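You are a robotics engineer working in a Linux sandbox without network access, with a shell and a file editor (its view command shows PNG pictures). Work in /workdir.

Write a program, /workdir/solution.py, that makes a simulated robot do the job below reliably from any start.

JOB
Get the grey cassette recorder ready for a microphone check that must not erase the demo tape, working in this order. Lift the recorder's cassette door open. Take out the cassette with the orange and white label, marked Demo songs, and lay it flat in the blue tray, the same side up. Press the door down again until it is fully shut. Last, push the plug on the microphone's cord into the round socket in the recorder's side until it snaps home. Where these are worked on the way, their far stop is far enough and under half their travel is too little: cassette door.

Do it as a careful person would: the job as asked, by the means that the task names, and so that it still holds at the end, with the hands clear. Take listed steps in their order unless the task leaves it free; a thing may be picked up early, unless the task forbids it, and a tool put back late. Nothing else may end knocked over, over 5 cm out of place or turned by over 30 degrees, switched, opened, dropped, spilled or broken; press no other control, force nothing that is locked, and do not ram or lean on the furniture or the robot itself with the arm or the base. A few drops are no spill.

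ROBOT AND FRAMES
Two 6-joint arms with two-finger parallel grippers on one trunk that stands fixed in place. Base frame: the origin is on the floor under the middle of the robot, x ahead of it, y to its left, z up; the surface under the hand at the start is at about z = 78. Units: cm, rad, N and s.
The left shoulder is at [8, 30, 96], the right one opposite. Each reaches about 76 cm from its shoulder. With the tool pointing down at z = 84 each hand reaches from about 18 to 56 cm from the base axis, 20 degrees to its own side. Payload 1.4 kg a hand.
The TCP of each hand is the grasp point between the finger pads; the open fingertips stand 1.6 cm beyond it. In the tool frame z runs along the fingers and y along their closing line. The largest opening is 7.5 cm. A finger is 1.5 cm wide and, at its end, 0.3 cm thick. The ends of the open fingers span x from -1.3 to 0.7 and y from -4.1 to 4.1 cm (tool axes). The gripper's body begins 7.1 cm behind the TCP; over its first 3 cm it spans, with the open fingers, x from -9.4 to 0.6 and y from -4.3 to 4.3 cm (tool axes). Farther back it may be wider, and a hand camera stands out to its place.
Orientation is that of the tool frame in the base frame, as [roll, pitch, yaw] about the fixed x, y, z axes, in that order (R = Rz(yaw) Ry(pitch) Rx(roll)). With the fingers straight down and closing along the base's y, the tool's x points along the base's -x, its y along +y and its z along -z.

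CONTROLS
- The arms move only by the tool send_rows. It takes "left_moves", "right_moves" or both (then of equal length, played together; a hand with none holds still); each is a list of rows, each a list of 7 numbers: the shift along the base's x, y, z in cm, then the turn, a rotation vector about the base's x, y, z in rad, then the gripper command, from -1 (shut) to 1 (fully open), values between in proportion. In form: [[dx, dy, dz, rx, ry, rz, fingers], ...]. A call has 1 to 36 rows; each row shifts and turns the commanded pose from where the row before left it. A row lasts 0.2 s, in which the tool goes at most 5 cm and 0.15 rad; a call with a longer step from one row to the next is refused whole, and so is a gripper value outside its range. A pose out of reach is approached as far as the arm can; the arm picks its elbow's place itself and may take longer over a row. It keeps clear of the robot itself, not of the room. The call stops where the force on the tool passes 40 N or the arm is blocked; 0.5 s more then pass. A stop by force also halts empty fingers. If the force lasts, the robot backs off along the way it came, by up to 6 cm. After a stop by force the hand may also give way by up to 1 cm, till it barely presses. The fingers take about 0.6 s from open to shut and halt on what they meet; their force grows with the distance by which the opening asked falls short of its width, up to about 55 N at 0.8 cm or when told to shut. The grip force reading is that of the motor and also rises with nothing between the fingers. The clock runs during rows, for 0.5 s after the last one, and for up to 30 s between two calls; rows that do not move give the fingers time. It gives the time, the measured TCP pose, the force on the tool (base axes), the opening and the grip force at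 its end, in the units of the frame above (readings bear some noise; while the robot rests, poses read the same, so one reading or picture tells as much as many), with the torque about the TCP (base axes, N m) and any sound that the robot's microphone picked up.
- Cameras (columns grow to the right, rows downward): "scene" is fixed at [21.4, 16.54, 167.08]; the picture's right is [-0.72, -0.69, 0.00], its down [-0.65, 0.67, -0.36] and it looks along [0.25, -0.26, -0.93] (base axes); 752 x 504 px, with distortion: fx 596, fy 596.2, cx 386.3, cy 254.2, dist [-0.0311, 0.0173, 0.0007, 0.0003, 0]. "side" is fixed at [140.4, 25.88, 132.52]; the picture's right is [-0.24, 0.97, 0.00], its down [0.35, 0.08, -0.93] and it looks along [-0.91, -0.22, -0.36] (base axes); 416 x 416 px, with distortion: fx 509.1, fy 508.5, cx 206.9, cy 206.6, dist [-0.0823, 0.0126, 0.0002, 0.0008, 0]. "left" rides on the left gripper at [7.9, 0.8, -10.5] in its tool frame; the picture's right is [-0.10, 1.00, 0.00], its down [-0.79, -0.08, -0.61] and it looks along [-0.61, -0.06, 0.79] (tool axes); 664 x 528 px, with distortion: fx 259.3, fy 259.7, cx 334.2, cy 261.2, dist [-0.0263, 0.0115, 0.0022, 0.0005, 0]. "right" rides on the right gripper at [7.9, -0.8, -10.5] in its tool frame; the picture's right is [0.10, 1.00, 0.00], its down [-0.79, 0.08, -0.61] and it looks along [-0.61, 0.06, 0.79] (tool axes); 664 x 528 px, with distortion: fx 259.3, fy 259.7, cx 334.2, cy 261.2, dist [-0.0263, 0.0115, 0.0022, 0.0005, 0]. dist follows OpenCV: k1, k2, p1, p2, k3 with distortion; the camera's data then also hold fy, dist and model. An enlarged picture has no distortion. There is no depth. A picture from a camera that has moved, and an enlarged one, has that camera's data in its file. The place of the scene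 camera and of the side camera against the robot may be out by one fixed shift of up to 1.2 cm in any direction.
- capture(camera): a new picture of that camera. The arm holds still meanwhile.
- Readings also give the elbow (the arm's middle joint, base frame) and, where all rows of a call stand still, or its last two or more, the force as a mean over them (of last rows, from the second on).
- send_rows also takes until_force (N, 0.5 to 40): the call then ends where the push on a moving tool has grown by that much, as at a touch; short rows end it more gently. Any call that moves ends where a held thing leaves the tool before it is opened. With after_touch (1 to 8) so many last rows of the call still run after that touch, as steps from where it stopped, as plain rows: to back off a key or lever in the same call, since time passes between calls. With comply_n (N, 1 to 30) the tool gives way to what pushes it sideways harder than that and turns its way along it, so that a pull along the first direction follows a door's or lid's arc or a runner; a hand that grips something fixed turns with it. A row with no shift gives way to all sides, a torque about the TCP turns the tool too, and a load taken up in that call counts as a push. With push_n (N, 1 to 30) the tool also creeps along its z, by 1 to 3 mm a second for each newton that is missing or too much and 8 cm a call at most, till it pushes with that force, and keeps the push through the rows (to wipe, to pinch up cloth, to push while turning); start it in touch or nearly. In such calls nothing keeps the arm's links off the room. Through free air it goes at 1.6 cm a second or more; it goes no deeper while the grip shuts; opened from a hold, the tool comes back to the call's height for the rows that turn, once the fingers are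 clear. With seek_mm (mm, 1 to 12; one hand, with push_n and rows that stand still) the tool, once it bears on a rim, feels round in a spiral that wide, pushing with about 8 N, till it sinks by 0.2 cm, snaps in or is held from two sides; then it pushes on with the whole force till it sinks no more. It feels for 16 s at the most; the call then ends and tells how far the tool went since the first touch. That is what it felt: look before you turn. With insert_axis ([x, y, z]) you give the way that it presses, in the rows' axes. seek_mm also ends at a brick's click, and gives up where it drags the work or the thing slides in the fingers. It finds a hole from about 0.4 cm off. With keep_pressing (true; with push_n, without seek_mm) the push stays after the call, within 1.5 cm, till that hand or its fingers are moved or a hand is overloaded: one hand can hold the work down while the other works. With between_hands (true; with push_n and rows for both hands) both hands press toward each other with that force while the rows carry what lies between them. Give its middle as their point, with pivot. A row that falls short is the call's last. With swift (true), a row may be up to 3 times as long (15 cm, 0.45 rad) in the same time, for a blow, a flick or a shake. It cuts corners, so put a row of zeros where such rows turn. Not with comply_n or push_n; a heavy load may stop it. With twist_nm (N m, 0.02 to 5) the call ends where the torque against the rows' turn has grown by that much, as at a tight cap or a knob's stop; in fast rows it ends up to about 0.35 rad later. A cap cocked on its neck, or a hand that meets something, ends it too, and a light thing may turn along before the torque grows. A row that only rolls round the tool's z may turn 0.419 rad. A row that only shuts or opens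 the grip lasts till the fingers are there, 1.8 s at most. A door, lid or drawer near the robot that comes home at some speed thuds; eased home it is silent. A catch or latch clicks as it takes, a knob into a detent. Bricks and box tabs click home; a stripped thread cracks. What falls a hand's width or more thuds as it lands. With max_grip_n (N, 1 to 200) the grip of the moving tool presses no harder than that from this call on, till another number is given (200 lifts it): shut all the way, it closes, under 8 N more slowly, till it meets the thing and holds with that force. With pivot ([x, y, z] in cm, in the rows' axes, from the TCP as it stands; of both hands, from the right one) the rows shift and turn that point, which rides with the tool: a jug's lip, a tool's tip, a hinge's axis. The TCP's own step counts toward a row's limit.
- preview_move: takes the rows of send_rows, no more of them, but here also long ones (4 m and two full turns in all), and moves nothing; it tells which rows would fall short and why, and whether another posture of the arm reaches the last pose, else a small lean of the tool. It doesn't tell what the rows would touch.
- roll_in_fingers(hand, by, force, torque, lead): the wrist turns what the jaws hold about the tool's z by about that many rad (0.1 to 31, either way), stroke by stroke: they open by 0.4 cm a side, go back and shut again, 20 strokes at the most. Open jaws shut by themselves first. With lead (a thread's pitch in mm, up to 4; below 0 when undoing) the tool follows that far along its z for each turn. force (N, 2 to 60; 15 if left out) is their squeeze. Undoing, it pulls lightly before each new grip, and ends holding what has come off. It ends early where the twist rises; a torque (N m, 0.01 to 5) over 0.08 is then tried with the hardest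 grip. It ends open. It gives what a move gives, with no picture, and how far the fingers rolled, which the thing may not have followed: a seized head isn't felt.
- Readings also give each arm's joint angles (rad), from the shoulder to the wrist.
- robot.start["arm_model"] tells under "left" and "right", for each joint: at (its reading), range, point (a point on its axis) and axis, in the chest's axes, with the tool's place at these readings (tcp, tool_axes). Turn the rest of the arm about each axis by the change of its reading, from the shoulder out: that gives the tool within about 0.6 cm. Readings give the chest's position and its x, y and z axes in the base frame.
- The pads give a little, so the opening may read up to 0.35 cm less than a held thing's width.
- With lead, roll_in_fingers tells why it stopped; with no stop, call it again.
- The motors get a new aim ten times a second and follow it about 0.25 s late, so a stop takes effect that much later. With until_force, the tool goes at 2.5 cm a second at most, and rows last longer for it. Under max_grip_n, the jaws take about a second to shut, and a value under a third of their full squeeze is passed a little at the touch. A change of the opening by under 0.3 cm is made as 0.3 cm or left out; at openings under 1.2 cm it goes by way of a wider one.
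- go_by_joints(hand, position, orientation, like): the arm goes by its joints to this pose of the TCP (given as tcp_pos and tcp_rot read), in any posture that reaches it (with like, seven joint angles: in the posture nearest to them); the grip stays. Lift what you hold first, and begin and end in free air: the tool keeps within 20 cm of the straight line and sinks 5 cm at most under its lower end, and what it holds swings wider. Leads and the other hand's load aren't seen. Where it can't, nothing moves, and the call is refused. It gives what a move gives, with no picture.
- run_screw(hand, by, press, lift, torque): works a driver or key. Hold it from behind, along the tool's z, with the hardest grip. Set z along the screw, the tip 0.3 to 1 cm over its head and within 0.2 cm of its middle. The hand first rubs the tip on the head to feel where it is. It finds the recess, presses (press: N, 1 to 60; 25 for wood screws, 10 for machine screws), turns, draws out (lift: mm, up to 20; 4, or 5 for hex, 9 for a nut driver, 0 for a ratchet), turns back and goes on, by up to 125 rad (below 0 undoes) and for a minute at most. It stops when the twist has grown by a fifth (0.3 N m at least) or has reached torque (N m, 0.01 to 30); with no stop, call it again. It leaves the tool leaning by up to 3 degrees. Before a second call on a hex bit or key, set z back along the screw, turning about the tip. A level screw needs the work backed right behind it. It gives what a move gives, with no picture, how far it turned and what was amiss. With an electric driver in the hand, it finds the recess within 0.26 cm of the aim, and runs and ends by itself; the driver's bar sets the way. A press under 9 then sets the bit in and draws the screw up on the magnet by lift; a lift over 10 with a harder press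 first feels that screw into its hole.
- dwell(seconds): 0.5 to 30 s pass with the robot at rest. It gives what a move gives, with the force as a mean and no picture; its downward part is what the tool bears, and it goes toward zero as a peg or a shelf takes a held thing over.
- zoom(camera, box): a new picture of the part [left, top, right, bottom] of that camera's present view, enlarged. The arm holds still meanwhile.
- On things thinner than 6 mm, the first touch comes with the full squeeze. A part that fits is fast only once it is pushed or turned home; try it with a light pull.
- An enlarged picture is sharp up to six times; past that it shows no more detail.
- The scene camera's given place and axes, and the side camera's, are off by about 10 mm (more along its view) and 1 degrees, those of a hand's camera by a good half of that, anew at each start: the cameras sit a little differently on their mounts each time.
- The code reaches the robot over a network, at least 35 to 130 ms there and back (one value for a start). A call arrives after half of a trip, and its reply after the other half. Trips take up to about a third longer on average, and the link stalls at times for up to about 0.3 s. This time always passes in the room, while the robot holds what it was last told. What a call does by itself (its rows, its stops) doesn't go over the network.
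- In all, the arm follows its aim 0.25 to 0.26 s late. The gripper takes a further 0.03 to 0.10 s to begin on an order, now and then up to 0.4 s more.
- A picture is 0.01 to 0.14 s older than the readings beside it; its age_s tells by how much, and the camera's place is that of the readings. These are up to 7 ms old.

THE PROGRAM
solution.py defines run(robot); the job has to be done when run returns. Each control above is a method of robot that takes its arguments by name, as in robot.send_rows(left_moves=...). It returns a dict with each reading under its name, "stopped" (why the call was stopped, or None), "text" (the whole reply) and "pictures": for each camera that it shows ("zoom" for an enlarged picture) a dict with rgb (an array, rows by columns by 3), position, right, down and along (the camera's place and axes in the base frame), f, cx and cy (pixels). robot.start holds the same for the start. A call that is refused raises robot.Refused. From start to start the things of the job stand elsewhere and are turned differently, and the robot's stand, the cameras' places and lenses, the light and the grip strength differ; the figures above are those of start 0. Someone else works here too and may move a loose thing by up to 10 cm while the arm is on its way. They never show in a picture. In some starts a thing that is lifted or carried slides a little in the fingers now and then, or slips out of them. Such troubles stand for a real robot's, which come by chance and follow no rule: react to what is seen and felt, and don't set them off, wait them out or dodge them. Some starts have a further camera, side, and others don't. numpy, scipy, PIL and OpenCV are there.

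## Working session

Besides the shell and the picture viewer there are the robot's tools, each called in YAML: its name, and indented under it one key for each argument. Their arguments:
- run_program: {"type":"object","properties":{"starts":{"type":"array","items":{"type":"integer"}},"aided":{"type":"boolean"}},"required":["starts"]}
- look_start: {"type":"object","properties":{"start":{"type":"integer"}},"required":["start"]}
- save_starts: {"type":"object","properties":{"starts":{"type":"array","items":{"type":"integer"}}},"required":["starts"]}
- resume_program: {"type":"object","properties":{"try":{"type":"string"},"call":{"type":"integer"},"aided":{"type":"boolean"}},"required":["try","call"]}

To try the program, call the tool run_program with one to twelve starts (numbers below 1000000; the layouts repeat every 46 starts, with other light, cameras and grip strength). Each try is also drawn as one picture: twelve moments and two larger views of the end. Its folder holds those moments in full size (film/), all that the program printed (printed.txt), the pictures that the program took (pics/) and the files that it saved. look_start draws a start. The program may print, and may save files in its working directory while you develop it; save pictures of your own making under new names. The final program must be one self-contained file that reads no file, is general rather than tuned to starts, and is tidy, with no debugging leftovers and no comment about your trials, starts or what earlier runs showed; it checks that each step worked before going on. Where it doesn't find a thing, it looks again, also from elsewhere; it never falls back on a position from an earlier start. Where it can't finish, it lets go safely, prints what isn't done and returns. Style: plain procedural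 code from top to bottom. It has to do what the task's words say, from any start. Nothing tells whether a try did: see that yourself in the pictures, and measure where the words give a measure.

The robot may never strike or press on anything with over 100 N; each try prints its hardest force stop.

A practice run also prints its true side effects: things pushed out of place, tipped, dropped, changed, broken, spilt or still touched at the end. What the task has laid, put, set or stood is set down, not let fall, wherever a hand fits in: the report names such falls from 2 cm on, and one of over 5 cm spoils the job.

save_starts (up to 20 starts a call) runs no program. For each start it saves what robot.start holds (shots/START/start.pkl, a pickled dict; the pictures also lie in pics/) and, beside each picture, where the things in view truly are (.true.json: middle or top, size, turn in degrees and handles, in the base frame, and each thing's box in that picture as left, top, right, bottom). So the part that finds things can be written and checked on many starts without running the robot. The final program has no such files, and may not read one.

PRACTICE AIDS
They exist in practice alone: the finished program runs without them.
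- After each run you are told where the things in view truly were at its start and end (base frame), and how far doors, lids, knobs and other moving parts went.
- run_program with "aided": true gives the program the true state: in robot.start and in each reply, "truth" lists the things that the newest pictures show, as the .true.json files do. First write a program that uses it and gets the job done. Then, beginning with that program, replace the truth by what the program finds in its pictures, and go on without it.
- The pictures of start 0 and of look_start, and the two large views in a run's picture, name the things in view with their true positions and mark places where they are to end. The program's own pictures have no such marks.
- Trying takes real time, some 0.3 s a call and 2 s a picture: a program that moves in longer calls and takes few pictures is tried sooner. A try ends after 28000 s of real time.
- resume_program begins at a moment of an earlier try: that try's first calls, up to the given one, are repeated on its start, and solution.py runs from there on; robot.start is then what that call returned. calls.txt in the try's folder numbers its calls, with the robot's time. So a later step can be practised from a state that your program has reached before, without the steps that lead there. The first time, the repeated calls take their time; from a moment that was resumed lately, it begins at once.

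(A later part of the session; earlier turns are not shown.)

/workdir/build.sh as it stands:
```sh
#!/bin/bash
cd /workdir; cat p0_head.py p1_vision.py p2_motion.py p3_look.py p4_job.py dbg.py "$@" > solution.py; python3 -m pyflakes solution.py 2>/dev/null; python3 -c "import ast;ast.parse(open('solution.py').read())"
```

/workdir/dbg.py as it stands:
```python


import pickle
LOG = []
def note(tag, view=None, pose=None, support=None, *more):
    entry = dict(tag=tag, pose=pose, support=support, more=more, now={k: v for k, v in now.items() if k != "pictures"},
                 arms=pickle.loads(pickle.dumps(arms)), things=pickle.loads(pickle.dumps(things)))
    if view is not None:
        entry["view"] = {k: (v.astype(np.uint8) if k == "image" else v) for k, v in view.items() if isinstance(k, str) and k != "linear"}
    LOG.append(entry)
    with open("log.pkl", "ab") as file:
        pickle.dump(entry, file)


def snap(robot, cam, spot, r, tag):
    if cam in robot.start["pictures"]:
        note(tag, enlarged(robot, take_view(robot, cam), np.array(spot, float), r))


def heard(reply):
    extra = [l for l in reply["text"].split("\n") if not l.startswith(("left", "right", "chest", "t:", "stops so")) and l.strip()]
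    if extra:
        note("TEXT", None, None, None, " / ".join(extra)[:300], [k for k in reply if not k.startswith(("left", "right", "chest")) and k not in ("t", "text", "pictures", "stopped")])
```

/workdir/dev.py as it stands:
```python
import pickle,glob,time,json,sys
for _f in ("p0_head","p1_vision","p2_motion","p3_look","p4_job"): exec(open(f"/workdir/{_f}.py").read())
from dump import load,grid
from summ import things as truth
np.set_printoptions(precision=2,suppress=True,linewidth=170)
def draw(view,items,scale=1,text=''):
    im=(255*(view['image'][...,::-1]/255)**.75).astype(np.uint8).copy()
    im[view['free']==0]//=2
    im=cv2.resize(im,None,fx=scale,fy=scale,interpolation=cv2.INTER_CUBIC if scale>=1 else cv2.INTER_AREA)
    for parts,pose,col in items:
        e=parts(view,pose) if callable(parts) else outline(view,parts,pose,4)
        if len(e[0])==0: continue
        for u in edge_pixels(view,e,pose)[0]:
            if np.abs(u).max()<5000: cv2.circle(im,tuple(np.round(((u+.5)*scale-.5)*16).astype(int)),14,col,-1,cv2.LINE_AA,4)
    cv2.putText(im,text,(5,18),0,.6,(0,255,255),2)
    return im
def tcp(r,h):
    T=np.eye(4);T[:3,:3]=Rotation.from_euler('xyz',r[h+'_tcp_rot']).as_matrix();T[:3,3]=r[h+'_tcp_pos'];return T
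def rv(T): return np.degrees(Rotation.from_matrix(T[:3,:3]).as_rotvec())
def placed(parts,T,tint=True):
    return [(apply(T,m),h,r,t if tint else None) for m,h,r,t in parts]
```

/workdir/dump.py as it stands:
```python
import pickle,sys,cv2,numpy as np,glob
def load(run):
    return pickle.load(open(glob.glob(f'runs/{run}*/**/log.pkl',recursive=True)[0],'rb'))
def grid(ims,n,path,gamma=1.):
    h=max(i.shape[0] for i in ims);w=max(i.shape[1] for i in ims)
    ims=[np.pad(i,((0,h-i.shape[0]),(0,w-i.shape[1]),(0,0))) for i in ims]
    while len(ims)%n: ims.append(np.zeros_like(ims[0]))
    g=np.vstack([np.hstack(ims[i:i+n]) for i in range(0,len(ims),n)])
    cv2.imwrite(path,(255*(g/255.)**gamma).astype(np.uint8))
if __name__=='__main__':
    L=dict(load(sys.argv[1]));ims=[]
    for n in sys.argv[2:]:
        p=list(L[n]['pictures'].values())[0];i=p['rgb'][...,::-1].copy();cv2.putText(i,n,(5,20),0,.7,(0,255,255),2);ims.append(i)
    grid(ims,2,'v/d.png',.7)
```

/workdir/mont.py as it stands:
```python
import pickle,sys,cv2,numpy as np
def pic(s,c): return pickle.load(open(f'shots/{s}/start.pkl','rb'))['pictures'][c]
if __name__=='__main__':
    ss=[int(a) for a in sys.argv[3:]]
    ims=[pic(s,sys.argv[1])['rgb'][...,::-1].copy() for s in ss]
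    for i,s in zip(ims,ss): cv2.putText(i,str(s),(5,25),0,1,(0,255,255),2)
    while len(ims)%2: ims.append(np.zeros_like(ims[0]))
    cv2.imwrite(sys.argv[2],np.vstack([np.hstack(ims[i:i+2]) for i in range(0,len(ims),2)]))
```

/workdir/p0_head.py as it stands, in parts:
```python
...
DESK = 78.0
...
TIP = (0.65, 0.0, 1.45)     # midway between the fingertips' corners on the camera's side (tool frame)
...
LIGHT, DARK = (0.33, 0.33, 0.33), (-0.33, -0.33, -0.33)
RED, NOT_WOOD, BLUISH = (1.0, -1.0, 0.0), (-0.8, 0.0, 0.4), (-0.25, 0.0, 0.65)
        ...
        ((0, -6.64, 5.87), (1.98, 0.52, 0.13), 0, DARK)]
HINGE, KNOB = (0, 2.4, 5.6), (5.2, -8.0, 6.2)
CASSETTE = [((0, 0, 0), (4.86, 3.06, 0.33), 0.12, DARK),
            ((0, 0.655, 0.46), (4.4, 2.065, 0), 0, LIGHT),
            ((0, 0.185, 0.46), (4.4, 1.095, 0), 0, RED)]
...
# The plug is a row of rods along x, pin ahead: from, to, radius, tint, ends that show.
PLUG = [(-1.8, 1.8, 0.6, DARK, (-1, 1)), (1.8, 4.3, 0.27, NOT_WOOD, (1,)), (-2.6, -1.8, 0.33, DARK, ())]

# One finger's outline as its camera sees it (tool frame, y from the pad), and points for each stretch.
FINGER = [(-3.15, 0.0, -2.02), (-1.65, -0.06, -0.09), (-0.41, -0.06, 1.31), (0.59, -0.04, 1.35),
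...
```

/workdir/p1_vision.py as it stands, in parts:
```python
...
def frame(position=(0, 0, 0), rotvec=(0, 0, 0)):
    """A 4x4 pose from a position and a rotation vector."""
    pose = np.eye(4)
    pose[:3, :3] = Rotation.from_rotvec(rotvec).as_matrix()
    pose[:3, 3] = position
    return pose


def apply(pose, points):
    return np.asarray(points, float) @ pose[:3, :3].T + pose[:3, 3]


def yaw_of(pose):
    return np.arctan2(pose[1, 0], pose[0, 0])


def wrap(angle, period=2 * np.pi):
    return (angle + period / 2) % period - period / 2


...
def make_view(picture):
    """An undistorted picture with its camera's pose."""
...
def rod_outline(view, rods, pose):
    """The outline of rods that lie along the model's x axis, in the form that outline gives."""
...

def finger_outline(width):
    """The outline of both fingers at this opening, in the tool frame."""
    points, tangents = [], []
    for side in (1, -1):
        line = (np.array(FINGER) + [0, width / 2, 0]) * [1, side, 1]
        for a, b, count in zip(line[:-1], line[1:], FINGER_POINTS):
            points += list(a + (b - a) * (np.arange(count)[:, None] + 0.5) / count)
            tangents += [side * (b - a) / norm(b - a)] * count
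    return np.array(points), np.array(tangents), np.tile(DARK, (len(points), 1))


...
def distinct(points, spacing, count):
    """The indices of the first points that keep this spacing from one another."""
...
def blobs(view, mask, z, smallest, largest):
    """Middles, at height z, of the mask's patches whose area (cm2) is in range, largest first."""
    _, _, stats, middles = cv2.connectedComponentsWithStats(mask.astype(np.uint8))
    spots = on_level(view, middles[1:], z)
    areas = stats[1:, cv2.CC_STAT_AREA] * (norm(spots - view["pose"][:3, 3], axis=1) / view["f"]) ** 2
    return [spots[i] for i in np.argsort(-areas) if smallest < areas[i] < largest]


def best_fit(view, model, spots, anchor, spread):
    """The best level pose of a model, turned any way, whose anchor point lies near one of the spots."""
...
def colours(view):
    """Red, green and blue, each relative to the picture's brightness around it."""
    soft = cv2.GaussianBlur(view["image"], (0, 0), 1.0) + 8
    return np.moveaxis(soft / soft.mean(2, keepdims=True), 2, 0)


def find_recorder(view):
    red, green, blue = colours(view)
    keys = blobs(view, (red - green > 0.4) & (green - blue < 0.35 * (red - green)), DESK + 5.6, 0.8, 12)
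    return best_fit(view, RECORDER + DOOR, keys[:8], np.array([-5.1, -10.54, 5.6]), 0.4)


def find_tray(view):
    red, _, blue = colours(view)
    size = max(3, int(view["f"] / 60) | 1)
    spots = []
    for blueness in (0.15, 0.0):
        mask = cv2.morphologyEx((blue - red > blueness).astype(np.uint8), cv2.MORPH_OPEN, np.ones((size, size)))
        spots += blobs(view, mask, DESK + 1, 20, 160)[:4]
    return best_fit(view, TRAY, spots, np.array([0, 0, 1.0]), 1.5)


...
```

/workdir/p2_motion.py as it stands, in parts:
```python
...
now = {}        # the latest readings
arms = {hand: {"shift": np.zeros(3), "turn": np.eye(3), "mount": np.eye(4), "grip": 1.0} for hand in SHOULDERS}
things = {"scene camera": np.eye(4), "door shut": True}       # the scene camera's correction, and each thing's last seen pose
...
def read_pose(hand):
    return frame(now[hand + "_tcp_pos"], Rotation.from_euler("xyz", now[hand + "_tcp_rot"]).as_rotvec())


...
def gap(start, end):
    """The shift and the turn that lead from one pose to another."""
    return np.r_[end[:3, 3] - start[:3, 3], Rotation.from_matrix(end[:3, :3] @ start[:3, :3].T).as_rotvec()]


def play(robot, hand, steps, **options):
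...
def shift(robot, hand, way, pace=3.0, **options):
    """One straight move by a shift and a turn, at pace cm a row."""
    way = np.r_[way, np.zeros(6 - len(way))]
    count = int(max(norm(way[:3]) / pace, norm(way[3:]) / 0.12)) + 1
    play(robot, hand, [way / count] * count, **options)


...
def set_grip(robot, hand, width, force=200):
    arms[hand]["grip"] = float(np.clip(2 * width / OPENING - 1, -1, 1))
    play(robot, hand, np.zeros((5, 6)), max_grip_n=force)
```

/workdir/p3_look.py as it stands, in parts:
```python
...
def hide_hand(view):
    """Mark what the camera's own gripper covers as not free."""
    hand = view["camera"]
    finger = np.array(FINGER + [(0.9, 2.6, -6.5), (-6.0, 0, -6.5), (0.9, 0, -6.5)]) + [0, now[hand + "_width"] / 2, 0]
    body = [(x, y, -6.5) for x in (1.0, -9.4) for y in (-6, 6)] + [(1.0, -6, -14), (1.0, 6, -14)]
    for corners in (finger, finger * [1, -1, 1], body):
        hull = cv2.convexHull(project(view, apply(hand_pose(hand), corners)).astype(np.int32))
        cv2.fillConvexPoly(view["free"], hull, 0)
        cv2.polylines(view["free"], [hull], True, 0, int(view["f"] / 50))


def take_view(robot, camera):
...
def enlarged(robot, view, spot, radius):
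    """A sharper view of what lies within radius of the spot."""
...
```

```bash
cd /workdir && python3 lg.py 009 -f | sed 's/ r:[^ ]*\[.*\]//' | cut -c1-170
```

```text
0 t0.8 fingers left [39.5  30.52 88.24] y-179.7 0.83 l:7.51[0.7, 0.4, -0.2] 
1 t0.8 recorder scene [53.81  9.67 78.91] y0.2 0.73 l:7.51[0.7, 0.4, -0.2] 
2 t0.8 plug scene [37.09  9.73 78.6 ] y-12.0 0.67 l:7.51[0.7, 0.4, -0.2] 
3 t12.2 look left [52.8  10.41 76.38] y1.9 0.68 [ 1.02 -0.74  1.62] [ 2.9 -3.  -1.9] l:7.51[1.8, 0.6, 2.0] 
4 t12.2 plug left [37.38  9.66 78.6 ] y-9.3 0.68 l:7.51[1.8, 0.6, 2.0] 
5 t17.4 plug left [37.3   9.82 78.8 ] y-8.9 0.63 l:3.49[-0.5, -0.7, 1.6] 
6 t19.0 glide  [-0.08  0.03 -2.34] [-0.2  0.3  0.2] 0.30 l:3.49[0.4, 0.1, 2.3] 
7 t19.8 glide  [-0.15  0.02 -2.06] [-0.1  0.4  0.3] 0.29 l:3.49[-0.5, -0.5, 3.4] 
8 t20.6 glide  [-0.05  0.02 -1.74] [-0.   0.1  0. ] 0.31 l:3.49[0.8, -0.8, 1.3] 
9 t21.4 glide  [-0.08  0.04 -1.52] [-0.   0.1  0. ] 0.29 l:3.49[-0.7, 0.1, 2.2] 
10 t22.1 glide  [-0.01 -0.03 -1.29] [-0.   0.1  0. ] 0.37 l:3.49[0.8, -0.8, 3.1] 
11 t22.9 glide  [ 0.01  0.03 -0.95] [ 0.1 -0.1 -0.1] 0.44 l:3.49[-2.7, 1.3, 2.7] 
12 t23.7 glide  [ 0.09  0.03 -0.67] [ 0.2 -0.1  0. ] 0.40 l:3.49[0.7, -1.5, 1.8] 
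13 t24.5 glide  [ 0.05  0.02 -0.41] [ 0.1 -0.2  0. ] 0.42 l:3.49[-2.9, 0.9, 3.7] 
14 t25.2 glide  [ 0.05  0.01 -0.4 ] [ 0.2 -0.2 -0. ] 0.46 l:3.49[-2.8, 0.3, 5.9] 
15 t26.0 glide  [ 0.05  0.01 -0.37] [ 0.1 -0.2  0. ] 0.75 l:3.49[-6.2, 2.5, 12.0] 
16 t26.8 glide  [ 0.04  0.02 -0.36] [ 0.1 -0.2  0. ] 1.02 l:3.49[-6.6, 2.4, 13.5] 
17 t26.8 down  0.36 l:3.49[-6.6, 2.4, 13.5] 
18 t27.7 TEXT  stopped in row 1 (left hand): the force on the tool passed its limit at 40 N (the readings are from after the stop); the commanded pose is now the measured
19 t27.7 held  [0.22 0.09 1.09] y179.9 l:1.06[0.6, 0.3, 0.6] stopped in row 1 (left hand): the force on the tool passed its limit at 40 N (the readings are from after the
20 t28.6 plug left [37.18  9.95 81.21] y-9.6 0.19 [0.07 0.   0.07] [-0.   0.3 -0.6] l:1.06[-0.1, -1.2, -3.4] 
21 t31.0 look left [53.74  9.5  78.15] y-0.4 0.68 [ 0.07  0.17 -0.15] [ 0.3 -1.1  0.5] l:1.06[1.0, -0.8, -0.8] 
22 t34.4 look left [53.81  9.67 78.  ] y0.2 l:1.06[-4.1, 0.2, 1.0] 
23 t34.4 plug left [39.77  6.6  80.45] y0.2 l:1.06[-4.1, 0.2, 1.0] 
24 t35.4 glide  [ 1.55 -0.08  0.22] [ 0.3 -0.1 -0.2] 0.30 l:1.06[-3.3, 0.4, -2.1] 
25 t36.2 glide  [ 1.18 -0.07  0.06] [ 0.5  0.1 -0.3] 0.55 l:1.06[-3.1, 0.1, -0.4] 
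26 t37.0 glide  [ 0.76  0.02 -0.03] [ 0.5  0.3 -0.3] 0.48 l:1.06[-4.9, 2.6, 1.4] 
27 t37.8 glide  [ 0.49 -0.1   0.04] [ 0.2  0.  -0. ] 0.36 l:1.06[-2.8, 0.4, 1.6] 
28 t38.5 glide  [ 0.18 -0.04 -0.1 ] [ 0.2  0.  -0. ] 0.39 l:1.06[-2.9, 0.8, 1.5] 
29 t39.3 glide  [-0.01  0.   -0.09] [-0.2 -0.  -0.1] 0.29 l:1.06[-3.8, 1.6, 1.2] 
30 t39.3 plug left [41.38  6.64 80.49] y0.3 [-0.01  0.   -0.09] [-0.2 -0.  -0.1] l:1.06[-3.8, 1.6, 1.2] 
31 t39.3 side side  l:1.06[-3.8, 1.6, 1.2] 
32 t40.5 glide  [2.85 0.03 0.01] [-0.3  0.1 -0.1] 0.30 l:1.06[-2.7, 0.7, 1.2] 
33 t41.3 glide  [ 2.64 -0.08  0.22] [-0.  -0.3 -0.1] 0.36 l:1.06[-3.2, 0.3, 2.0] 
34 t42.0 glide  [ 2.24 -0.01 -0.09] [ 0.1 -0.  -0.2] 0.45 l:1.06[-3.4, -0.3, -1.2] 
35 t43.0 glide  [ 1.92 -0.05 -0.07] [0.  0.2 0.1] 0.35 l:1.06[-3.3, 0.8, 1.4] 
36 t43.8 glide  [ 1.65 -0.13 -0.1 ] [0.1 0.2 0.1] 0.33 l:1.06[-3.5, 0.7, 1.6] 
37 t44.6 glide  [ 1.28  0.03 -0.01] [-0.   0.   0.1] 0.36 l:1.06[-4.3, 1.1, 1.0] 
38 t45.4 glide  [ 1.04  0.08 -0.05] [-0.1  0.  -0. ] 0.29 l:1.06[-3.8, 0.3, 1.3] 
39 t46.1 glide  [ 0.77  0.01 -0.02] [-0.1  0.  -0. ] 0.35 l:1.06[-4.1, 0.4, 1.1] 
40 t46.9 glide  [ 0.49 -0.05  0.06] [-0.2 -0.1 -0. ] 0.38 l:1.06[-4.8, 0.8, 1.0] 
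41 t47.7 glide  [ 0.04 -0.07  0.13] [-0.2  0.1 -0.1] 0.40 l:1.06[-3.9, 1.6, 0.9] 
42 t48.5 glide  [-0.08  0.08 -0.03] [-0.  0. -0.] 0.02 l:1.06[-2.2, 0.3, 0.1] 
43 t48.5 plug left [44.55  6.56 80.43] y0.2 l:1.06[-2.2, 0.3, 0.1] 
44 t52.4 look left [53.89  9.62 78.12] y0.2 0.69 [-0.07  0.05 -0.12] [ 0.2 -0.1 -0.1] l:2.95[0.8, -1.9, -1.3] 
45 t52.4 end left  l:2.95[0.8, -1.9, -1.3] 
```

```bash
cd /workdir && python3 lg.py 009 20 23 30 31 43 45 -n
```

```text
(no output)
```

View /workdir/v/d.png

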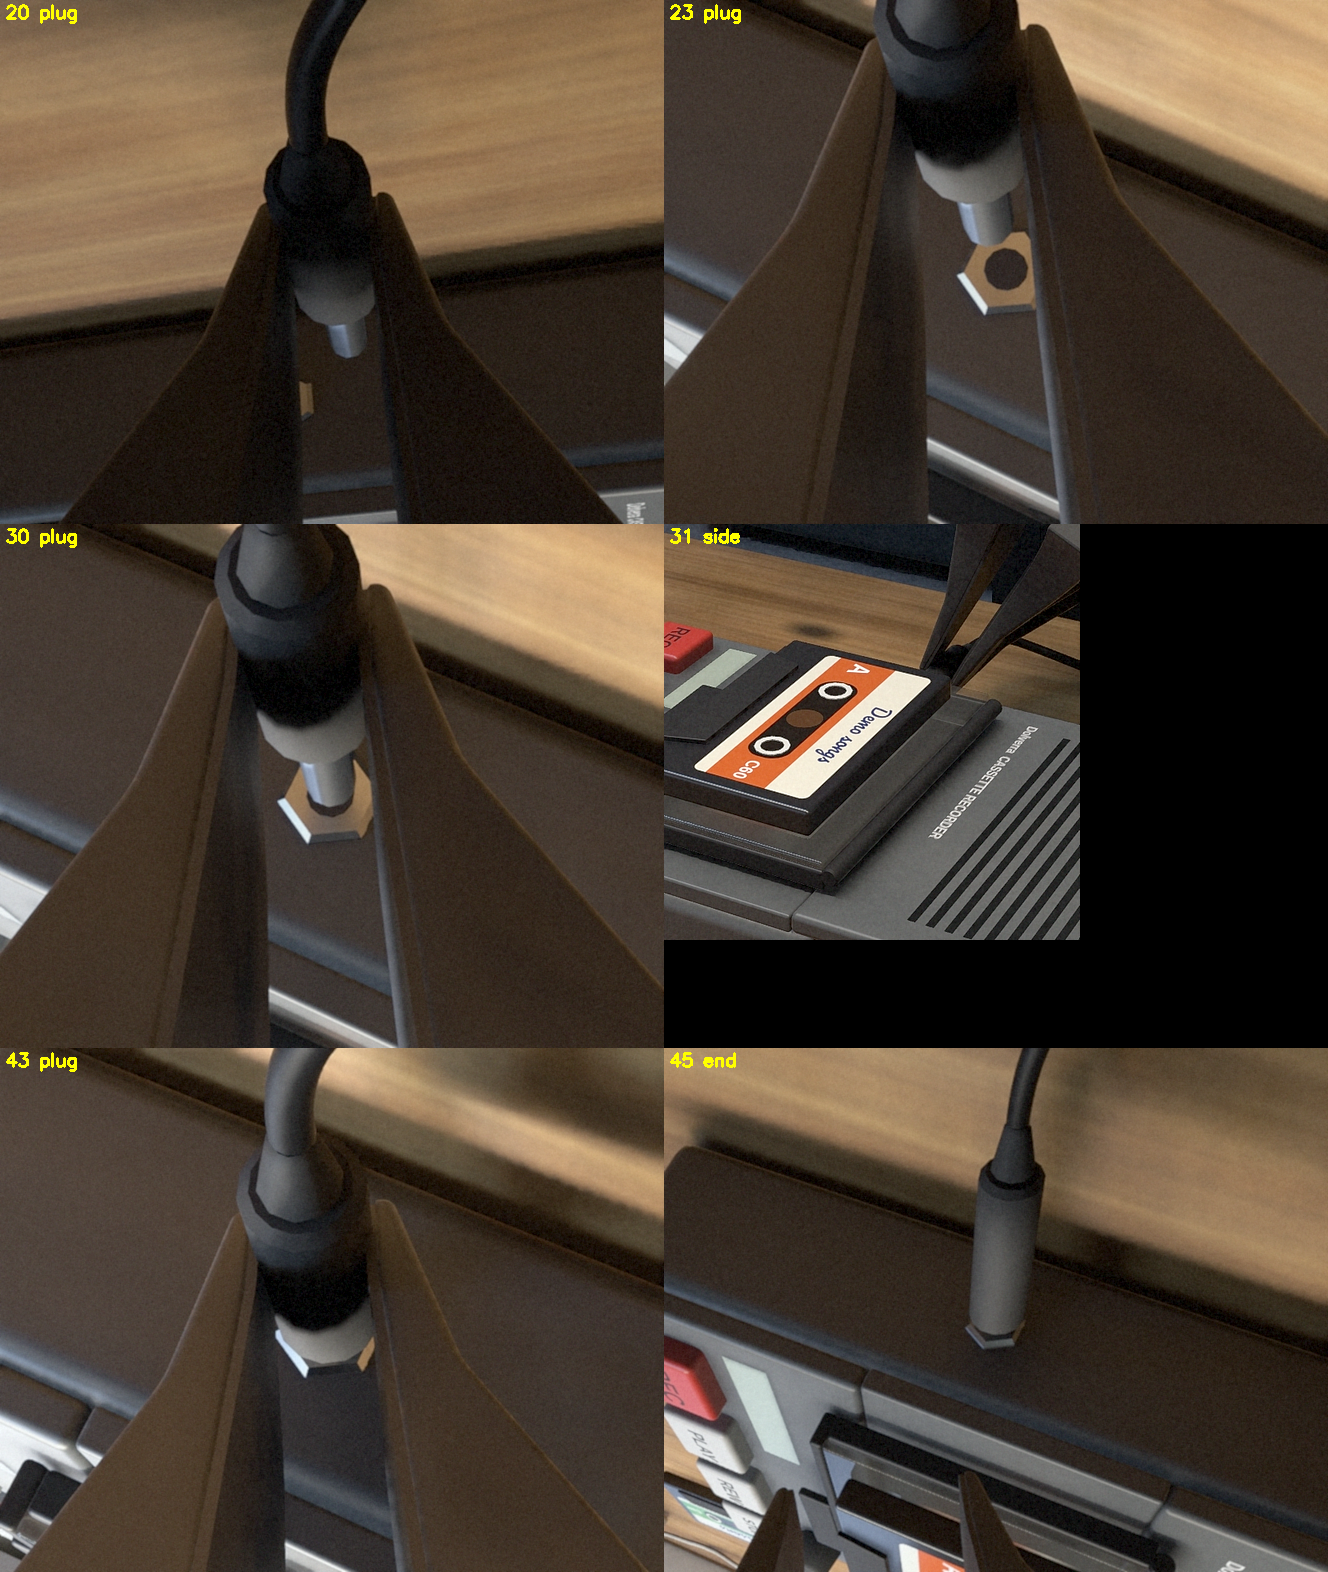

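```bash
cd /workdir && tail -12 runs/009_start13/calls.txt | cut -c1-150; cat > e7.py <<'E'

def run(robot):
    now.update(robot.start);h='left';arms[h]['grip']=-1.0
    p0=read_pose(h)
    for i in range(14):
        play(robot,h,[[.25,0,0,0,0,0],[0]*6,[0]*6]);note('push',None,None,None,gap(p0,read_pose(h)))
        if now['stopped']: break
    print(now['text'][-300:])
    play(robot,h,[[-.8,0,0,0,0,0],[0]*6,[0]*6]);note('back',None,None,None,gap(p0,read_pose(h)))
    set_grip(robot,h,3)
    shift(robot,h,(0,0,6))
E
./build.sh e7.py
```

```text
53 45.4 s send_rows
54 46.1 s send_rows
55 46.9 s send_rows
56 47.7 s send_rows
57 48.5 s send_rows
58 48.6 s capture
59 48.7 s zoom
60 50.5 s send_rows
61 51.6 s send_rows
62 52.4 s send_rows
63 52.5 s capture
64 53.8 s zoom
```

resume_program:
  try: "009_start13"
  call: 57

```text
start 13: the program ran to its end; ended at 69 s after 17 calls; force stops 1, the hardest at 40 N; side effects: none; picture: runs/010_start13/film.png
truly, at the start (base frame, cm): cassette door middle [54.0, 7.6, 83.8], turned to -0.0 degrees (shut 0.0, open 100.0); cassette tape middle [54.0, 8.0, 84.5], turned 0.0 degrees; blue battery tray middle [51.8, -19.7, 78.7], turned -33.0 degrees; microphone plug middle [37.2, 10.1, 78.6], turned -100.0 degrees; recorder microphone socket middle [46.5, 7.0, 80.4], turned -90.0 degrees; microphone cord middle [35.6, 29.4, 79.0]; recorder mains cord middle [60.9, 24.1, 81.5]; usb stick middle [60.6, -32.5, 78.4], turned 90.0 degrees; usb stick middle [60.6, -36.0, 78.4], turned 90.0 degrees; cassette recorder middle [54.0, 10.0, 80.5], turned 0.0 degrees; rechargeable battery middle [64.0, -27.0, 78.7], turned -180.0 degrees; tempo weight middle [60.4, 46.7, 92.2], slid to 4.0 (shut 0.0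, open 8.5); metronome catch middle [58.4, 48.4, 81.5], slid to 1.59 (shut 0.0, open 1.6); rechargeable battery middle [64.0, -23.0, 78.7], turned -180.0 degrees; microphone middle [48.6, 52.8, 79.9], turned 145.0 degrees; rechargeable battery middle [64.0, -20.0, 78.7], turned -180.0 degrees
truly, at the end (base frame, cm): cassette door middle [54.0, 7.6, 83.8], turned to -0.0 degrees (shut 0.0, open 100.0); cassette tape middle [54.1, 8.0, 84.5], turned 0.0 degrees; blue battery tray middle [51.8, -19.7, 78.7], turned -33.0 degrees; microphone plug middle [43.5, 6.8, 78.6], turned -83.0 degrees; recorder microphone socket middle [46.5, 7.0, 80.4], turned -90.0 degrees; recorder record button middle [48.9, -0.6, 83.2], slid to -0.0 (shut 0.0, open 0.3); cassette recorder middle [54.0, 10.0, 80.5], turned 0.0 degrees; recorder play button middle [52.3, -0.6, 83.2], slid to -0.0 (shut 0.0, open 0.3); recorder rewind button middle [55.7, -0.6, 83.2], slid to -0.0 (shut 0.0, open 0.3); recorder volume knob middle [59.2, 2.0, 83.7], turned to 135.0 degrees (shut 0.0, open 270.0); recorder stop button middle [59.1, -0.6, 83.2], slid to -0.0 (shut 0.0, open 0.3); microphone cord middle [41.5, 24.7, 78.4]; recorder mains cord middle [60.9, 24.1, 81.5]; usb stick middle [60.6, -32.5, 78.4], turned 90.0 degrees; usb stick middle [60.6, -36.0, 78.4], turned 90.0 degrees; rechargeable battery middle [64.0, -27.0, 78.7], turned -180.0 degrees
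truly, parts that move: cassette door turns from 0 (shut) to 100 (open) degrees: -0 at the start, -0 to -0 on the way, -0 at the end; tempo weight slides from 0 (shut) to 85 (open) mm: 40 at the start, 40 to 40 on the way, 40 at the end; metronome catch slides from 0 (shut) to 16 (open) mm: 15.9 at the start, 15.9 to 15.9 on the way, 15.9 at the end; recorder record button slides from 0 (shut) to 3 (open) mm: -0 at the start, -0 to -0 on the way, -0 at the end; recorder play button slides from 0 (shut) to 3 (open) mm: -0 at the start, -0 to -0 on the way, -0 at the end; recorder rewind button slides from 0 (shut) to 3 (open) mm: -0 at the start, -0 to -0 on the way, -0 at the end; recorder volume knob turns from 0 (shut) to 270 (open) degrees: 135 at the start, 135 to 135 on the way, 135 at the end; recorder stop button slides from 0 (shut) to 3 (open) mm: -0 at the start, -0 to -0 on the way, -0 at the end
-0.005, 0.466, 0.0, 1.63, 1.044, 1.578, -0.005]
right_elbow: [19.9, -30.11, 119.61]
left joints allow a turn about the tool's z of: [2.793, -1.396]
chest position: [-0.04, -0.01, 96.01]
chest axes: [[1.0, 0.0, 0.0005], [0.0, 1.0, -0.0001], [-0.0005, 0.0001, 1.0]]
stops so far: 1, the hardest at 40 N
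```

```bash
cd /workdir && python3 lg.py 010 -f | sed 's/ r:[^ ]*\[.*\]//' | cut -c1-220
```

```text
0 t49.7 push  [ 0.08 -0.02 -0.03] [ 0.   0.3 -0.1] l:1.06[-5.6, 0.9, 1.8] 
1 t50.8 push  [0.11 0.   0.01] [-0.1  0.8 -0.3] l:1.06[-6.0, -0.5, 2.6] 
2 t52.0 push  [0.13 0.   0.02] [-0.2  1.2 -0.6] l:1.06[-6.1, 2.3, 3.0] 
3 t53.2 push  [0.17 0.   0.04] [-0.2  1.9 -0.8] l:1.06[-8.6, 3.4, 6.5] 
4 t54.4 push  [0.19 0.01 0.06] [-0.3  2.  -1. ] l:1.06[-9.5, 3.6, 5.4] 
5 t55.5 push  [0.21 0.02 0.08] [-0.3  2.6 -1.1] l:1.06[-9.8, 3.4, 6.1] 
6 t56.7 push  [0.22 0.02 0.1 ] [-0.4  3.  -1.3] l:1.06[-11.4, 3.0, 6.8] 
7 t57.9 push  [0.26 0.02 0.12] [-0.3  3.6 -1.5] l:1.06[-12.0, 3.7, 7.6] 
8 t59.1 push  [0.26 0.03 0.15] [-0.5  4.  -1.8] l:1.06[-11.4, 4.3, 9.1] 
9 t60.3 push  [0.29 0.03 0.16] [-0.7  4.4 -2. ] l:1.06[-12.2, 5.3, 9.8] 
10 t61.5 push  [0.31 0.03 0.18] [-0.8  4.8 -2.2] l:1.06[-13.8, 5.7, 10.4] 
11 t62.6 push  [0.37 0.02 0.19] [-0.6  5.6 -2.1] l:1.06[-14.5, 6.4, 11.1] 
12 t63.8 push  [0.38 0.   0.2 ] [-0.6  6.  -2.3] l:1.06[-15.5, 6.2, 13.0] 
13 t65.0 push  [0.42 0.01 0.22] [-0.8  6.4 -2.4] l:1.06[-17.1, 7.7, 13.0] 
14 t66.2 back  [ 0.29 -0.11  0.19] [-1.1  5.8 -2.7] l:1.06[-7.1, 4.8, 11.7] 
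```

```bash
cd /workdir && cat > e7.py <<'E'

def run(robot):
    now.update(robot.start);h='left';arms[h]['grip']=-1.0
    p0=read_pose(h)
    for i in range(22):
        r=gap(read_pose(h),p0)
        play(robot,h,[np.r_[.3,.7*r[1:3],.7*r[3:]],[0]*6,[0]*6]);note('push',None,None,None,gap(p0,read_pose(h)))
        if now['stopped'] or read_pose(h)[0,3]-p0[0,3]>1.5: break
    v=take_view(robot,h);note('end',enlarged(robot,v,apply(read_pose(h),(0,0,3)),4))
E
./build.sh e7.py
```

```text
(no output)
```

resume_program:
  try: "009_start13"
  call: 57

```text
start 13: the program ran to its end; ended at 75 s after 24 calls; force stops 0; side effects: mic plug is still touched; picture: runs/011_start13/film.png
truly, at the start (base frame, cm): cassette door middle [54.0, 7.6, 83.8], turned to -0.0 degrees (shut 0.0, open 100.0); cassette tape middle [54.0, 8.0, 84.5], turned 0.0 degrees; blue battery tray middle [51.8, -19.7, 78.7], turned -33.0 degrees; microphone plug middle [37.2, 10.1, 78.6], turned -100.0 degrees; recorder microphone socket middle [46.5, 7.0, 80.4], turned -90.0 degrees; microphone cord middle [35.6, 29.4, 79.0]; recorder mains cord middle [60.9, 24.1, 81.5]; usb stick middle [60.6, -32.5, 78.4], turned 90.0 degrees; usb stick middle [60.6, -36.0, 78.4], turned 90.0 degrees; cassette recorder middle [54.0, 10.0, 80.5], turned 0.0 degrees; rechargeable battery middle [64.0, -27.0, 78.7], turned -180.0 degrees; tempo weight middle [60.4, 46.7, 92.2], slid to 4.0 (shut 0.0, open 8.5); metronome catch middle [58.4, 48.4, 81.5], slid to 1.59 (shut 0.0, open 1.6); rechargeable battery middle [64.0, -23.0, 78.7], turned -180.0 degrees; microphone middle [48.6, 52.8, 79.9], turned 145.0 degrees; rechargeable battery middle [64.0, -20.0, 78.7], turned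 -180.0 degrees
truly, at the end (base frame, cm): cassette door middle [54.0, 7.6, 83.8], turned to -0.0 degrees (shut 0.0, open 100.0); cassette tape middle [54.0, 8.0, 84.5], turned 0.0 degrees; blue battery tray middle [51.8, -19.7, 78.7], turned -33.0 degrees; microphone plug middle [44.5, 6.9, 80.2], turned -90.0 degrees; recorder microphone socket middle [46.5, 7.0, 80.4], turned -90.0 degrees; recorder record button middle [48.9, -0.6, 83.2], slid to -0.0 (shut 0.0, open 0.3); cassette recorder middle [54.0, 10.0, 80.5], turned 0.0 degrees; recorder play button middle [52.3, -0.6, 83.2], slid to -0.0 (shut 0.0, open 0.3); recorder rewind button middle [55.7, -0.6, 83.2], slid to -0.0 (shut 0.0, open 0.3); recorder volume knob middle [59.2, 2.0, 83.7], turned to 135.0 degrees (shut 0.0, open 270.0); recorder stop button middle [59.1, -0.6, 83.2], slid to -0.0 (shut 0.0, open 0.3); microphone cord middle [41.6, 24.8, 78.6]; usb stick middle [60.6, -32.5, 78.4], turned 90.0 degrees; recorder mains cord middle [60.9, 24.1, 81.5]; usb stick middle [60.6, -36.0, 78.4], turned 90.0 degrees; rechargeable battery middle [64.0, -27.0, 78.7], turned -180.0 degrees
truly, parts that move: cassette door turns from 0 (shut) to 100 (open) degrees: -0 at the start, -0 to -0 on the way, -0 at the end; tempo weight slides from 0 (shut) to 85 (open) mm: 40 at the start, 40 to 40 on the way, 40 at the end; metronome catch slides from 0 (shut) to 16 (open) mm: 15.9 at the start, 15.9 to 15.9 on the way, 15.9 at the end; recorder record button slides from 0 (shut) to 3 (open) mm: -0 at the start, -0 to -0 on the way, -0 at the end; recorder play button slides from 0 (shut) to 3 (open) mm: -0 at the start, -0 to -0 on the way, -0 at the end; recorder rewind button slides from 0 (shut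) to 3 (open) mm: -0 at the start, -0 to -0 on the way, -0 at the end; recorder volume knob turns from 0 (shut) to 270 (open) degrees: 135 at the start, 135 to 135 on the way, 135 at the end; recorder stop button slides from 0 (shut) to 3 (open) mm: -0 at the start, -0 to -0 on the way, -0 at the end
```

```bash
cd /workdir && python3 lg.py 011 -f | sed 's/ r:[^ ]*\[.*\]//' | cut -c1-220
```

```text
0 t49.7 push  [ 0.08 -0.02 -0.03] [ 0.   0.3 -0.1] l:1.06[-5.6, 0.9, 1.8] 
1 t50.8 push  [ 0.12 -0.01  0.01] [-0.1  0.9 -0.5] l:1.06[-6.3, -0.2, 3.2] 
2 t52.0 push  [ 0.15 -0.03  0.01] [-0.2  1.  -0.5] l:1.06[-5.7, 2.4, 4.3] 
3 t53.2 push  [ 0.18 -0.02  0.  ] [-0.3  1.  -0.4] l:1.06[-6.6, 2.3, 5.1] 
4 t54.4 push  [ 0.19 -0.03 -0.01] [-0.3  1.  -0.4] l:1.06[-6.5, 3.0, 6.3] 
5 t55.5 push  [ 0.19  0.   -0.02] [-0.3  0.9 -0.4] l:1.06[-7.6, 2.8, 7.9] 
6 t56.7 push  [ 0.19 -0.02 -0.03] [-0.3  0.7 -0.5] l:1.06[-10.2, 4.6, 8.0] 
7 t57.9 push  [ 0.2  -0.04 -0.04] [-0.2  0.7 -0.5] l:1.06[-10.5, 5.2, 8.1] 
8 t59.1 push  [ 0.24 -0.01 -0.05] [-0.2  0.7 -0.5] l:1.06[-12.7, 5.0, 10.3] 
9 t60.3 push  [ 0.24 -0.02 -0.04] [-0.   0.7 -0.5] l:1.06[-13.2, 6.2, 10.9] 
10 t61.5 push  [ 0.27 -0.03 -0.06] [-0.1  0.8 -0.3] l:1.06[-14.9, 6.1, 12.3] 
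11 t62.6 push  [ 0.28 -0.06 -0.06] [ 0.   1.  -0.3] l:1.06[-16.2, 8.0, 14.6] 
12 t63.8 push  [ 0.33 -0.06 -0.07] [ 0.   1.  -0.3] l:1.06[-17.7, 7.3, 12.9] 
13 t65.0 push  [ 0.35 -0.06 -0.08] [ 0.1  0.8 -0.4] l:1.06[-18.0, 8.1, 14.8] 
14 t66.2 TEXT  heard: snap ['heard', 'stops so far'] l:1.06[-18.8, 7.8, 15.9] 
15 t66.2 push  [ 0.37 -0.08 -0.12] [ 0.1  0.8 -0.4] l:1.06[-18.8, 7.8, 15.9] 
16 t67.3 push  [ 0.4  -0.1  -0.12] [-0.   0.8 -0.5] l:1.06[-20.8, 8.8, 16.7] 
17 t68.5 push  [ 0.41 -0.11 -0.11] [-0.   0.8 -0.5] l:1.06[-20.0, 9.4, 16.9] 
18 t69.7 push  [ 0.43 -0.11 -0.12] [-0.   0.8 -0.5] l:1.06[-21.5, 9.6, 18.9] 
19 t70.9 push  [ 0.45 -0.1  -0.12] [-0.1  0.8 -0.5] l:1.06[-21.7, 9.0, 18.7] 
20 t72.0 push  [ 0.47 -0.11 -0.14] [-0.2  0.8 -0.5] l:1.06[-23.9, 10.1, 20.3] 
21 t73.2 push  [ 0.48 -0.11 -0.14] [-0.2  0.8 -0.5] l:1.06[-25.1, 10.4, 21.5] 
22 t74.4 push  [ 0.51 -0.11 -0.14] [-0.2  0.8 -0.6] l:1.06[-27.6, 9.4, 20.5] 
23 t74.4 end left  l:1.06[-27.6, 9.4, 20.5] 
```

```bash
cd /workdir && grep -n " 39\.\| 40\." runs/009_start13/calls.txt; cat > e7.py <<'E'

def run(robot):
    now.update(robot.start);h='left';arms[h]['grip']=-1.0
    p0=read_pose(h)
    play(robot,h,[[0,0.1,0.3,0,0,0],[.3,0.1,0.,0,0,0]]);note('off',None,None,None,gap(p0,read_pose(h)))
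    v=take_view(robot,h);note('end',enlarged(robot,v,apply(read_pose(h),(-1,0,3)),3))
    for k in range(2):
        play(robot,h,np.zeros((10,6)),push_n=22,seek_mm=4,insert_axis=[1,0,0]);note('seek',None,None,None,gap(p0,read_pose(h)))
        v=take_view(robot,h);note('end',enlarged(robot,v,apply(read_pose(h),(-1,0,3)),3))
        if 'snap' in str(now.get('heard')): break
    play(robot,h,np.zeros((3,6)));note('rest',None,None,None,gap(p0,read_pose(h)))
E
./build.sh e7.py
```

```text
42:42 39.3 s send_rows
43:43 39.5 s capture
44:44 39.5 s zoom
45:45 39.6 s capture
46:46 39.7 s zoom
47:47 40.5 s send_rows
```

resume_program:
  try: "009_start13"
  call: 42

```text
start 13: the program ran to its end; ended at 52 s after 7 calls; force stops 1, the hardest at 40 N; side effects: mic plug is still touched; picture: runs/012_start13/film.png
truly, at the start (base frame, cm): cassette door middle [54.0, 7.6, 83.8], turned to -0.0 degrees (shut 0.0, open 100.0); cassette tape middle [54.0, 8.0, 84.5], turned 0.0 degrees; blue battery tray middle [51.8, -19.7, 78.7], turned -33.0 degrees; microphone plug middle [37.2, 10.1, 78.6], turned -100.0 degrees; recorder microphone socket middle [46.5, 7.0, 80.4], turned -90.0 degrees; microphone cord middle [35.6, 29.4, 79.0]; recorder mains cord middle [60.9, 24.1, 81.5]; usb stick middle [60.6, -32.5, 78.4], turned 90.0 degrees; usb stick middle [60.6, -36.0, 78.4], turned 90.0 degrees; cassette recorder middle [54.0, 10.0, 80.5], turned 0.0 degrees; rechargeable battery middle [64.0, -27.0, 78.7], turned -180.0 degrees; tempo weight middle [60.4, 46.7, 92.2], slid to 4.0 (shut 0.0, open 8.5); metronome catch middle [58.4, 48.4, 81.5], slid to 1.59 (shut 0.0, open 1.6); rechargeable battery middle [64.0, -23.0, 78.7], turned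 -180.0 degrees; microphone middle [48.6, 52.8, 79.9], turned 145.0 degrees; rechargeable battery middle [64.0, -20.0, 78.7], turned -180.0 degrees
truly, at the end (base frame, cm): cassette door middle [54.0, 7.6, 83.8], turned to -0.0 degrees (shut 0.0, open 100.0); cassette tape middle [54.0, 8.0, 84.5], turned 0.0 degrees; blue battery tray middle [51.8, -19.7, 78.7], turned -33.0 degrees; microphone plug middle [44.5, 7.0, 80.4], turned -90.0 degrees; recorder microphone socket middle [46.5, 7.0, 80.4], turned -90.0 degrees; recorder record button middle [48.9, -0.6, 83.2], slid to -0.0 (shut 0.0, open 0.3); cassette recorder middle [54.0, 10.0, 80.5], turned 0.0 degrees; recorder play button middle [52.3, -0.6, 83.2], slid to -0.0 (shut 0.0, open 0.3); recorder rewind button middle [55.7, -0.6, 83.2], slid to -0.0 (shut 0.0, open 0.3); recorder volume knob middle [59.2, 2.0, 83.7], turned to 135.0 degrees (shut 0.0, open 270.0); recorder stop button middle [59.1, -0.6, 83.2], slid to -0.0 (shut 0.0, open 0.3); microphone cord middle [41.6, 24.9, 78.7]; usb stick middle [60.6, -32.5, 78.4], turned 90.0 degrees; recorder mains cord middle [60.9, 24.1, 81.5]; usb stick middle [60.6, -36.0, 78.4], turned 90.0 degrees; rechargeable battery middle [64.0, -27.0, 78.7], turned -180.0 degrees
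truly, parts that move: cassette door turns from 0 (shut) to 100 (open) degrees: -0 at the start, -0 to -0 on the way, -0 at the end; tempo weight slides from 0 (shut) to 85 (open) mm: 40 at the start, 40 to 40 on the way, 40 at the end; metronome catch slides from 0 (shut) to 16 (open) mm: 15.9 at the start, 15.9 to 15.9 on the way, 15.9 at the end; recorder record button slides from 0 (shut) to 3 (open) mm: -0 at the start, -0 to -0 on the way, -0 at the end; recorder play button slides from 0 (shut) to 3 (open) mm: -0 at the start, -0 to -0 on the way, -0 at the end; recorder rewind button slides from 0 (shut) to 3 (open) mm: -0 at the start, -0 to -0 on the way, -0 at the end; recorder volume knob turns from 0 (shut) to 270 (open) degrees: 135 at the start, 135 to 135 on the way, 135 at the end; recorder stop button slides from 0 (shut) to 3 (open) mm: -0 at the start, -0 to -0 on the way, -0 at the end
```

```bash
cd /workdir && python3 lg.py 012 -f | sed 's/ r:[^ ]*\[.*\]//' | cut -c1-420
```

```text
0 t40.4 off  [ 0.15  0.3  -0.03] [0.4 0.3 0. ] l:1.06[-3.8, 0.1, 0.1] 
1 t40.4 end left  l:1.06[-3.8, 0.1, 0.1] 
2 t50.8 TEXT  the left tool went since the first touch: [0.1, -0.22, -0.05] / heard: snap ['the left tool went since the first touch', 'heard', 'stops so far'] l:1.06[-10.9, 2.2, 5.0] 
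3 t50.8 seek  [ 3.72 -0.01  0.19] [-0.5  4.9 -2.5] l:1.06[-10.9, 2.2, 5.0] 
4 t50.8 end left  l:1.06[-10.9, 2.2, 5.0] 
5 t52.1 rest  [ 3.72 -0.01  0.19] [-0.5  4.9 -2.5] l:1.06[-10.8, 1.9, 4.9] 
```

```bash
cd /workdir
python3 - <<'E'
s=open('p0_head.py').read()
s=s.replace('''HINGE, KNOB = (0, 2.4, 5.6), (5.2, -8.0, 6.2)''','''HINGE, KNOB, SOCKET = (0, 2.4, 5.6), (5.2, -8.0, 6.2), (-7.68, -3.0, 2.4)''')
s=s.replace('''(-2.6, -1.8, 0.33, DARK, ())]
''','''(-2.6, -1.8, 0.33, DARK, ())]
PIN = [(3.0, 4.3, 0.27, BLUISH, (1,))]
''')
open('p0_head.py','w').write(s)
s=open('p1_vision.py').read()
s=s.replace('''def finger_outline(width):''','''def pin_outline(view, pose):
    return rod_outline(view, PIN, pose)


def socket_outline(*_):
    """The dark hole and the bright six-sided nut around it, in the recorder's frame."""
    angles = radians(np.arange(5, 360, 10))
    flats = angles - wrap(angles, np.pi / 3)
    radii = np.r_[np.full(36, 0.3), 0.575 / np.cos(angles - flats)]
    angles, facing = np.r_[angles, angles], np.r_[angles, flats]
    points = SOCKET + radii[:, None] * np.c_[np.zeros(72), np.cos(angles), np.sin(angles)]
    return points, np.c_[np.zeros(72), -np.sin(facing), np.cos(facing)], np.repeat([DARK, LIGHT], 36, axis=0)


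def finger_outline(width):''')
s=s.replace('''def find_tray(view):''','''def surface_height(spot):
    """The height of what a thing would rest on at this spot."""
    x, y, _ = apply(inv(things["recorder"]), spot)
    if things["door shut"] and abs(x) < 6 and -7 < y < 2.6:
        return DESK + 6
    return DESK + 5 * (abs(x) < 7.5 and abs(y) < 12.5)


def find_cassette(view):
    red, green, _ = colours(view)
    orange, spots = cv2.morphologyEx(red - green, cv2.MORPH_CLOSE, np.ones((int(view["f"] / 150) | 1,) * 2)), []
    for level in (0.75, 0.55):
        for height in (DESK + 6, DESK + 5, DESK):
            found = blobs(view, orange > level, height + 0.9, 4, 30)
            spots += [spot for spot in found if surface_height(spot) == height][:4]
    spots = [spots[i] for i in distinct(np.array(spots), 0.7, 6)] if spots else []
    return best_fit(view, CASSETTE, spots, np.array([0, 0.185, 0.46]), 0.7)


def find_tray(view):''')
open('p1_vision.py','w').write(s)
s=open('p3_look.py').read()
s=s.replace('int(view["f"] / 50))','5)')
open('p3_look.py','w').write(s)
E
cat > t10.py <<'E'
from dev import *
from mont import pic
from multiprocessing import Pool
cv2.setNumThreads(1)
def one(s):
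    T={t['name']:t for t in truth(s)};v=make_view(pic(s,'scene'));t0=time.time()
    c=np.array(T['cassette door']['centre'])+[0,2.4,0];c[2]=78
    R,q=find_recorder(v);t1=time.time()
    if R is None: return f'{s} no recorder'
    o=f'{s:2d} rec {q:.2f} {R[:3,3]-c} {t1-t0:.0f}s'
    v['pose']=frame(c)@inv(R)@v['pose'];things['recorder']=frame(c)
    P,q=find_cassette(v);n='cassette tape'
    o+=' NONE' if P is None else f' cas {q:.2f} {(P[:3,3]-T[n]["centre"])} {np.degrees(wrap(yaw_of(P)-radians(T[n]["yaw"]))):.0f}'
    return o+f' {time.time()-t1:.0f}s'
np.set_printoptions(precision=1,suppress=True,sign='+',floatmode='fixed')
with Pool(2) as p:
    for o in p.map(one,[int(a) for a in sys.argv[1:]] or range(36)): print(o)
E
python3 t10.py
```

```text
 0 rec 0.72 [+2.2 +0.1 +1.3] 4s cas 0.27 [ +5.9 -42.7  -6.1] 1 2s
 1 rec 0.67 [+0.4 +0.4 +0.5] 5s cas 0.25 [-5.5 -8.4 -1.1] -38 2s
 2 rec 0.66 [-1.0 +1.7 +2.2] 4s cas 0.27 [-4.4 -7.5 -1.0] 28 2s
 3 rec 0.61 [+1.1 -0.2 +1.0] 7s cas 0.29 [+11.7 +47.2  -6.1] -85 2s
 4 rec 0.70 [+1.5 +1.0 +0.2] 3s cas 0.32 [-5.9 -7.3 -1.0] -1 2s
 5 rec 0.56 [+0.3 +0.4 +2.0] 3s cas 0.39 [-0.9 -8.4 -0.9] -9 2s
 6 rec 0.65 [-0.6 +0.0 +0.7] 10s cas 0.36 [+48.0 -64.9  -6.1] 162 3s
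 7 rec 0.76 [+1.1 +1.8 +0.3] 4s cas 0.35 [-7.6 -4.8 -1.2] -97 2s
 8 rec 0.70 [+2.7 +1.4 +1.7] 3s cas 0.33 [-3.7 -9.4 -0.9] -148 2s
 9 rec 0.74 [-0.1 -1.0 +1.6] 4s cas 0.30 [-2.8 -7.9 -1.1] -65 1s
10 rec 0.71 [+0.8 +0.4 +0.8] 6s cas 0.25 [ +7.7 -41.0  -6.0] -53 3s
11 rec 0.76 [-0.9 -0.0 -0.1] 4s cas 0.23 [ +9.2 +51.2  -6.0] -178 2s
12 rec 0.72 [+1.4 +0.9 -0.5] 4s cas 0.30 [-3.7 -9.7 -1.0] 177 2s
13 rec 0.77 [-0.1 -0.3 +0.8] 4s cas 0.32 [-6.0 -5.6 -1.1] -90 3s
14 rec 0.71 [+0.9 -1.7 +0.3] 3s cas 0.27 [+41.8 -61.3  -6.1] -66 2s
15 rec 0.74 [-1.7 +0.5 +0.2] 9s cas 0.37 [ +4.4 -42.3  -6.1] 88 2s
16 rec 0.70 [+0.5 +0.7 -0.2] 4s cas 0.32 [-2.2 -5.6 -1.0] -169 2s
17 rec 0.74 [-1.2 +1.2 -0.4] 8s cas 0.40 [+3.5 +0.1 -6.1] 0 3s
18 rec 0.72 [+0.3 +2.1 +0.9] 3s cas 0.36 [-6.0 -4.9 -1.0] 178 2s
19 rec 0.74 [+0.5 -0.0 +0.7] 2s cas 0.15 [ +8.2 -34.6  -6.0] 75 1s
20 rec 0.76 [-1.2 +2.0 +1.2] 4s cas 0.25 [ +4.3 -42.3  -6.1] 14 2s
21 rec 0.71 [+0.4 -0.7 +2.0] 7s cas 0.26 [ +7.4 -43.9  -6.1] 1 2s
22 rec 0.78 [-1.1 +0.5 -0.5] 4s cas 0.36 [-4.4 -8.7 -1.1] -1 2s
23 rec 0.68 [-0.5 -3.7 +1.5] 10s cas 0.26 [-4.6 -8.0 -1.1] -2 2s
24 rec 0.73 [+2.5 -0.0 +0.7] 6s cas 0.32 [-7.8 -8.6 -1.0] 88 3s
25 rec 0.68 [+0.4 +0.4 -0.1] 6s cas 0.31 [-4.6 -5.8 -1.0] 14 2s
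26 rec 0.78 [-0.4 +1.5 +0.6] 3s cas 0.30 [-4.9 -8.9 -1.1] -0 3s
27 rec 0.71 [+0.7 -0.2 +2.1] 4s cas 0.69 [-0.0 -0.0 +0.1] -0 4s
28 rec 0.73 [+1.4 +0.0 +1.4] 10s cas 0.29 [-6.1 -7.7 -1.0] -116 2s
29 rec 0.74 [+0.9 +0.3 -0.4] 2s cas 0.30 [-7.4 -1.7 -1.0] -166 1s
30 rec 0.76 [-0.6 -0.9 +0.5] 7s cas 0.30 [-6.1 -8.8 -1.1] 97 2s
31 rec 0.44 [+0.4 +0.5 +0.8] 14s cas 0.25 [ +7.8 -43.7  -6.1] 103 2s
32 rec 0.72 [+1.1 -0.1 +1.0] 4s cas 0.32 [-6.3 -7.5 -1.0] -125 2s
33 rec 0.71 [-1.3 -0.4 -0.2] 10s cas 0.26 [ +9.5 -41.9  -6.0] -178 3s
34 rec 0.72 [+1.6 +0.4 +0.8] 4s cas 0.23 [ +5.9 -41.8  -6.1] -71 3s
35 rec 0.67 [+1.5 +0.9 +2.2] 4s cas 0.21 [ +8.8 -42.9  -6.1] -103 3s
```

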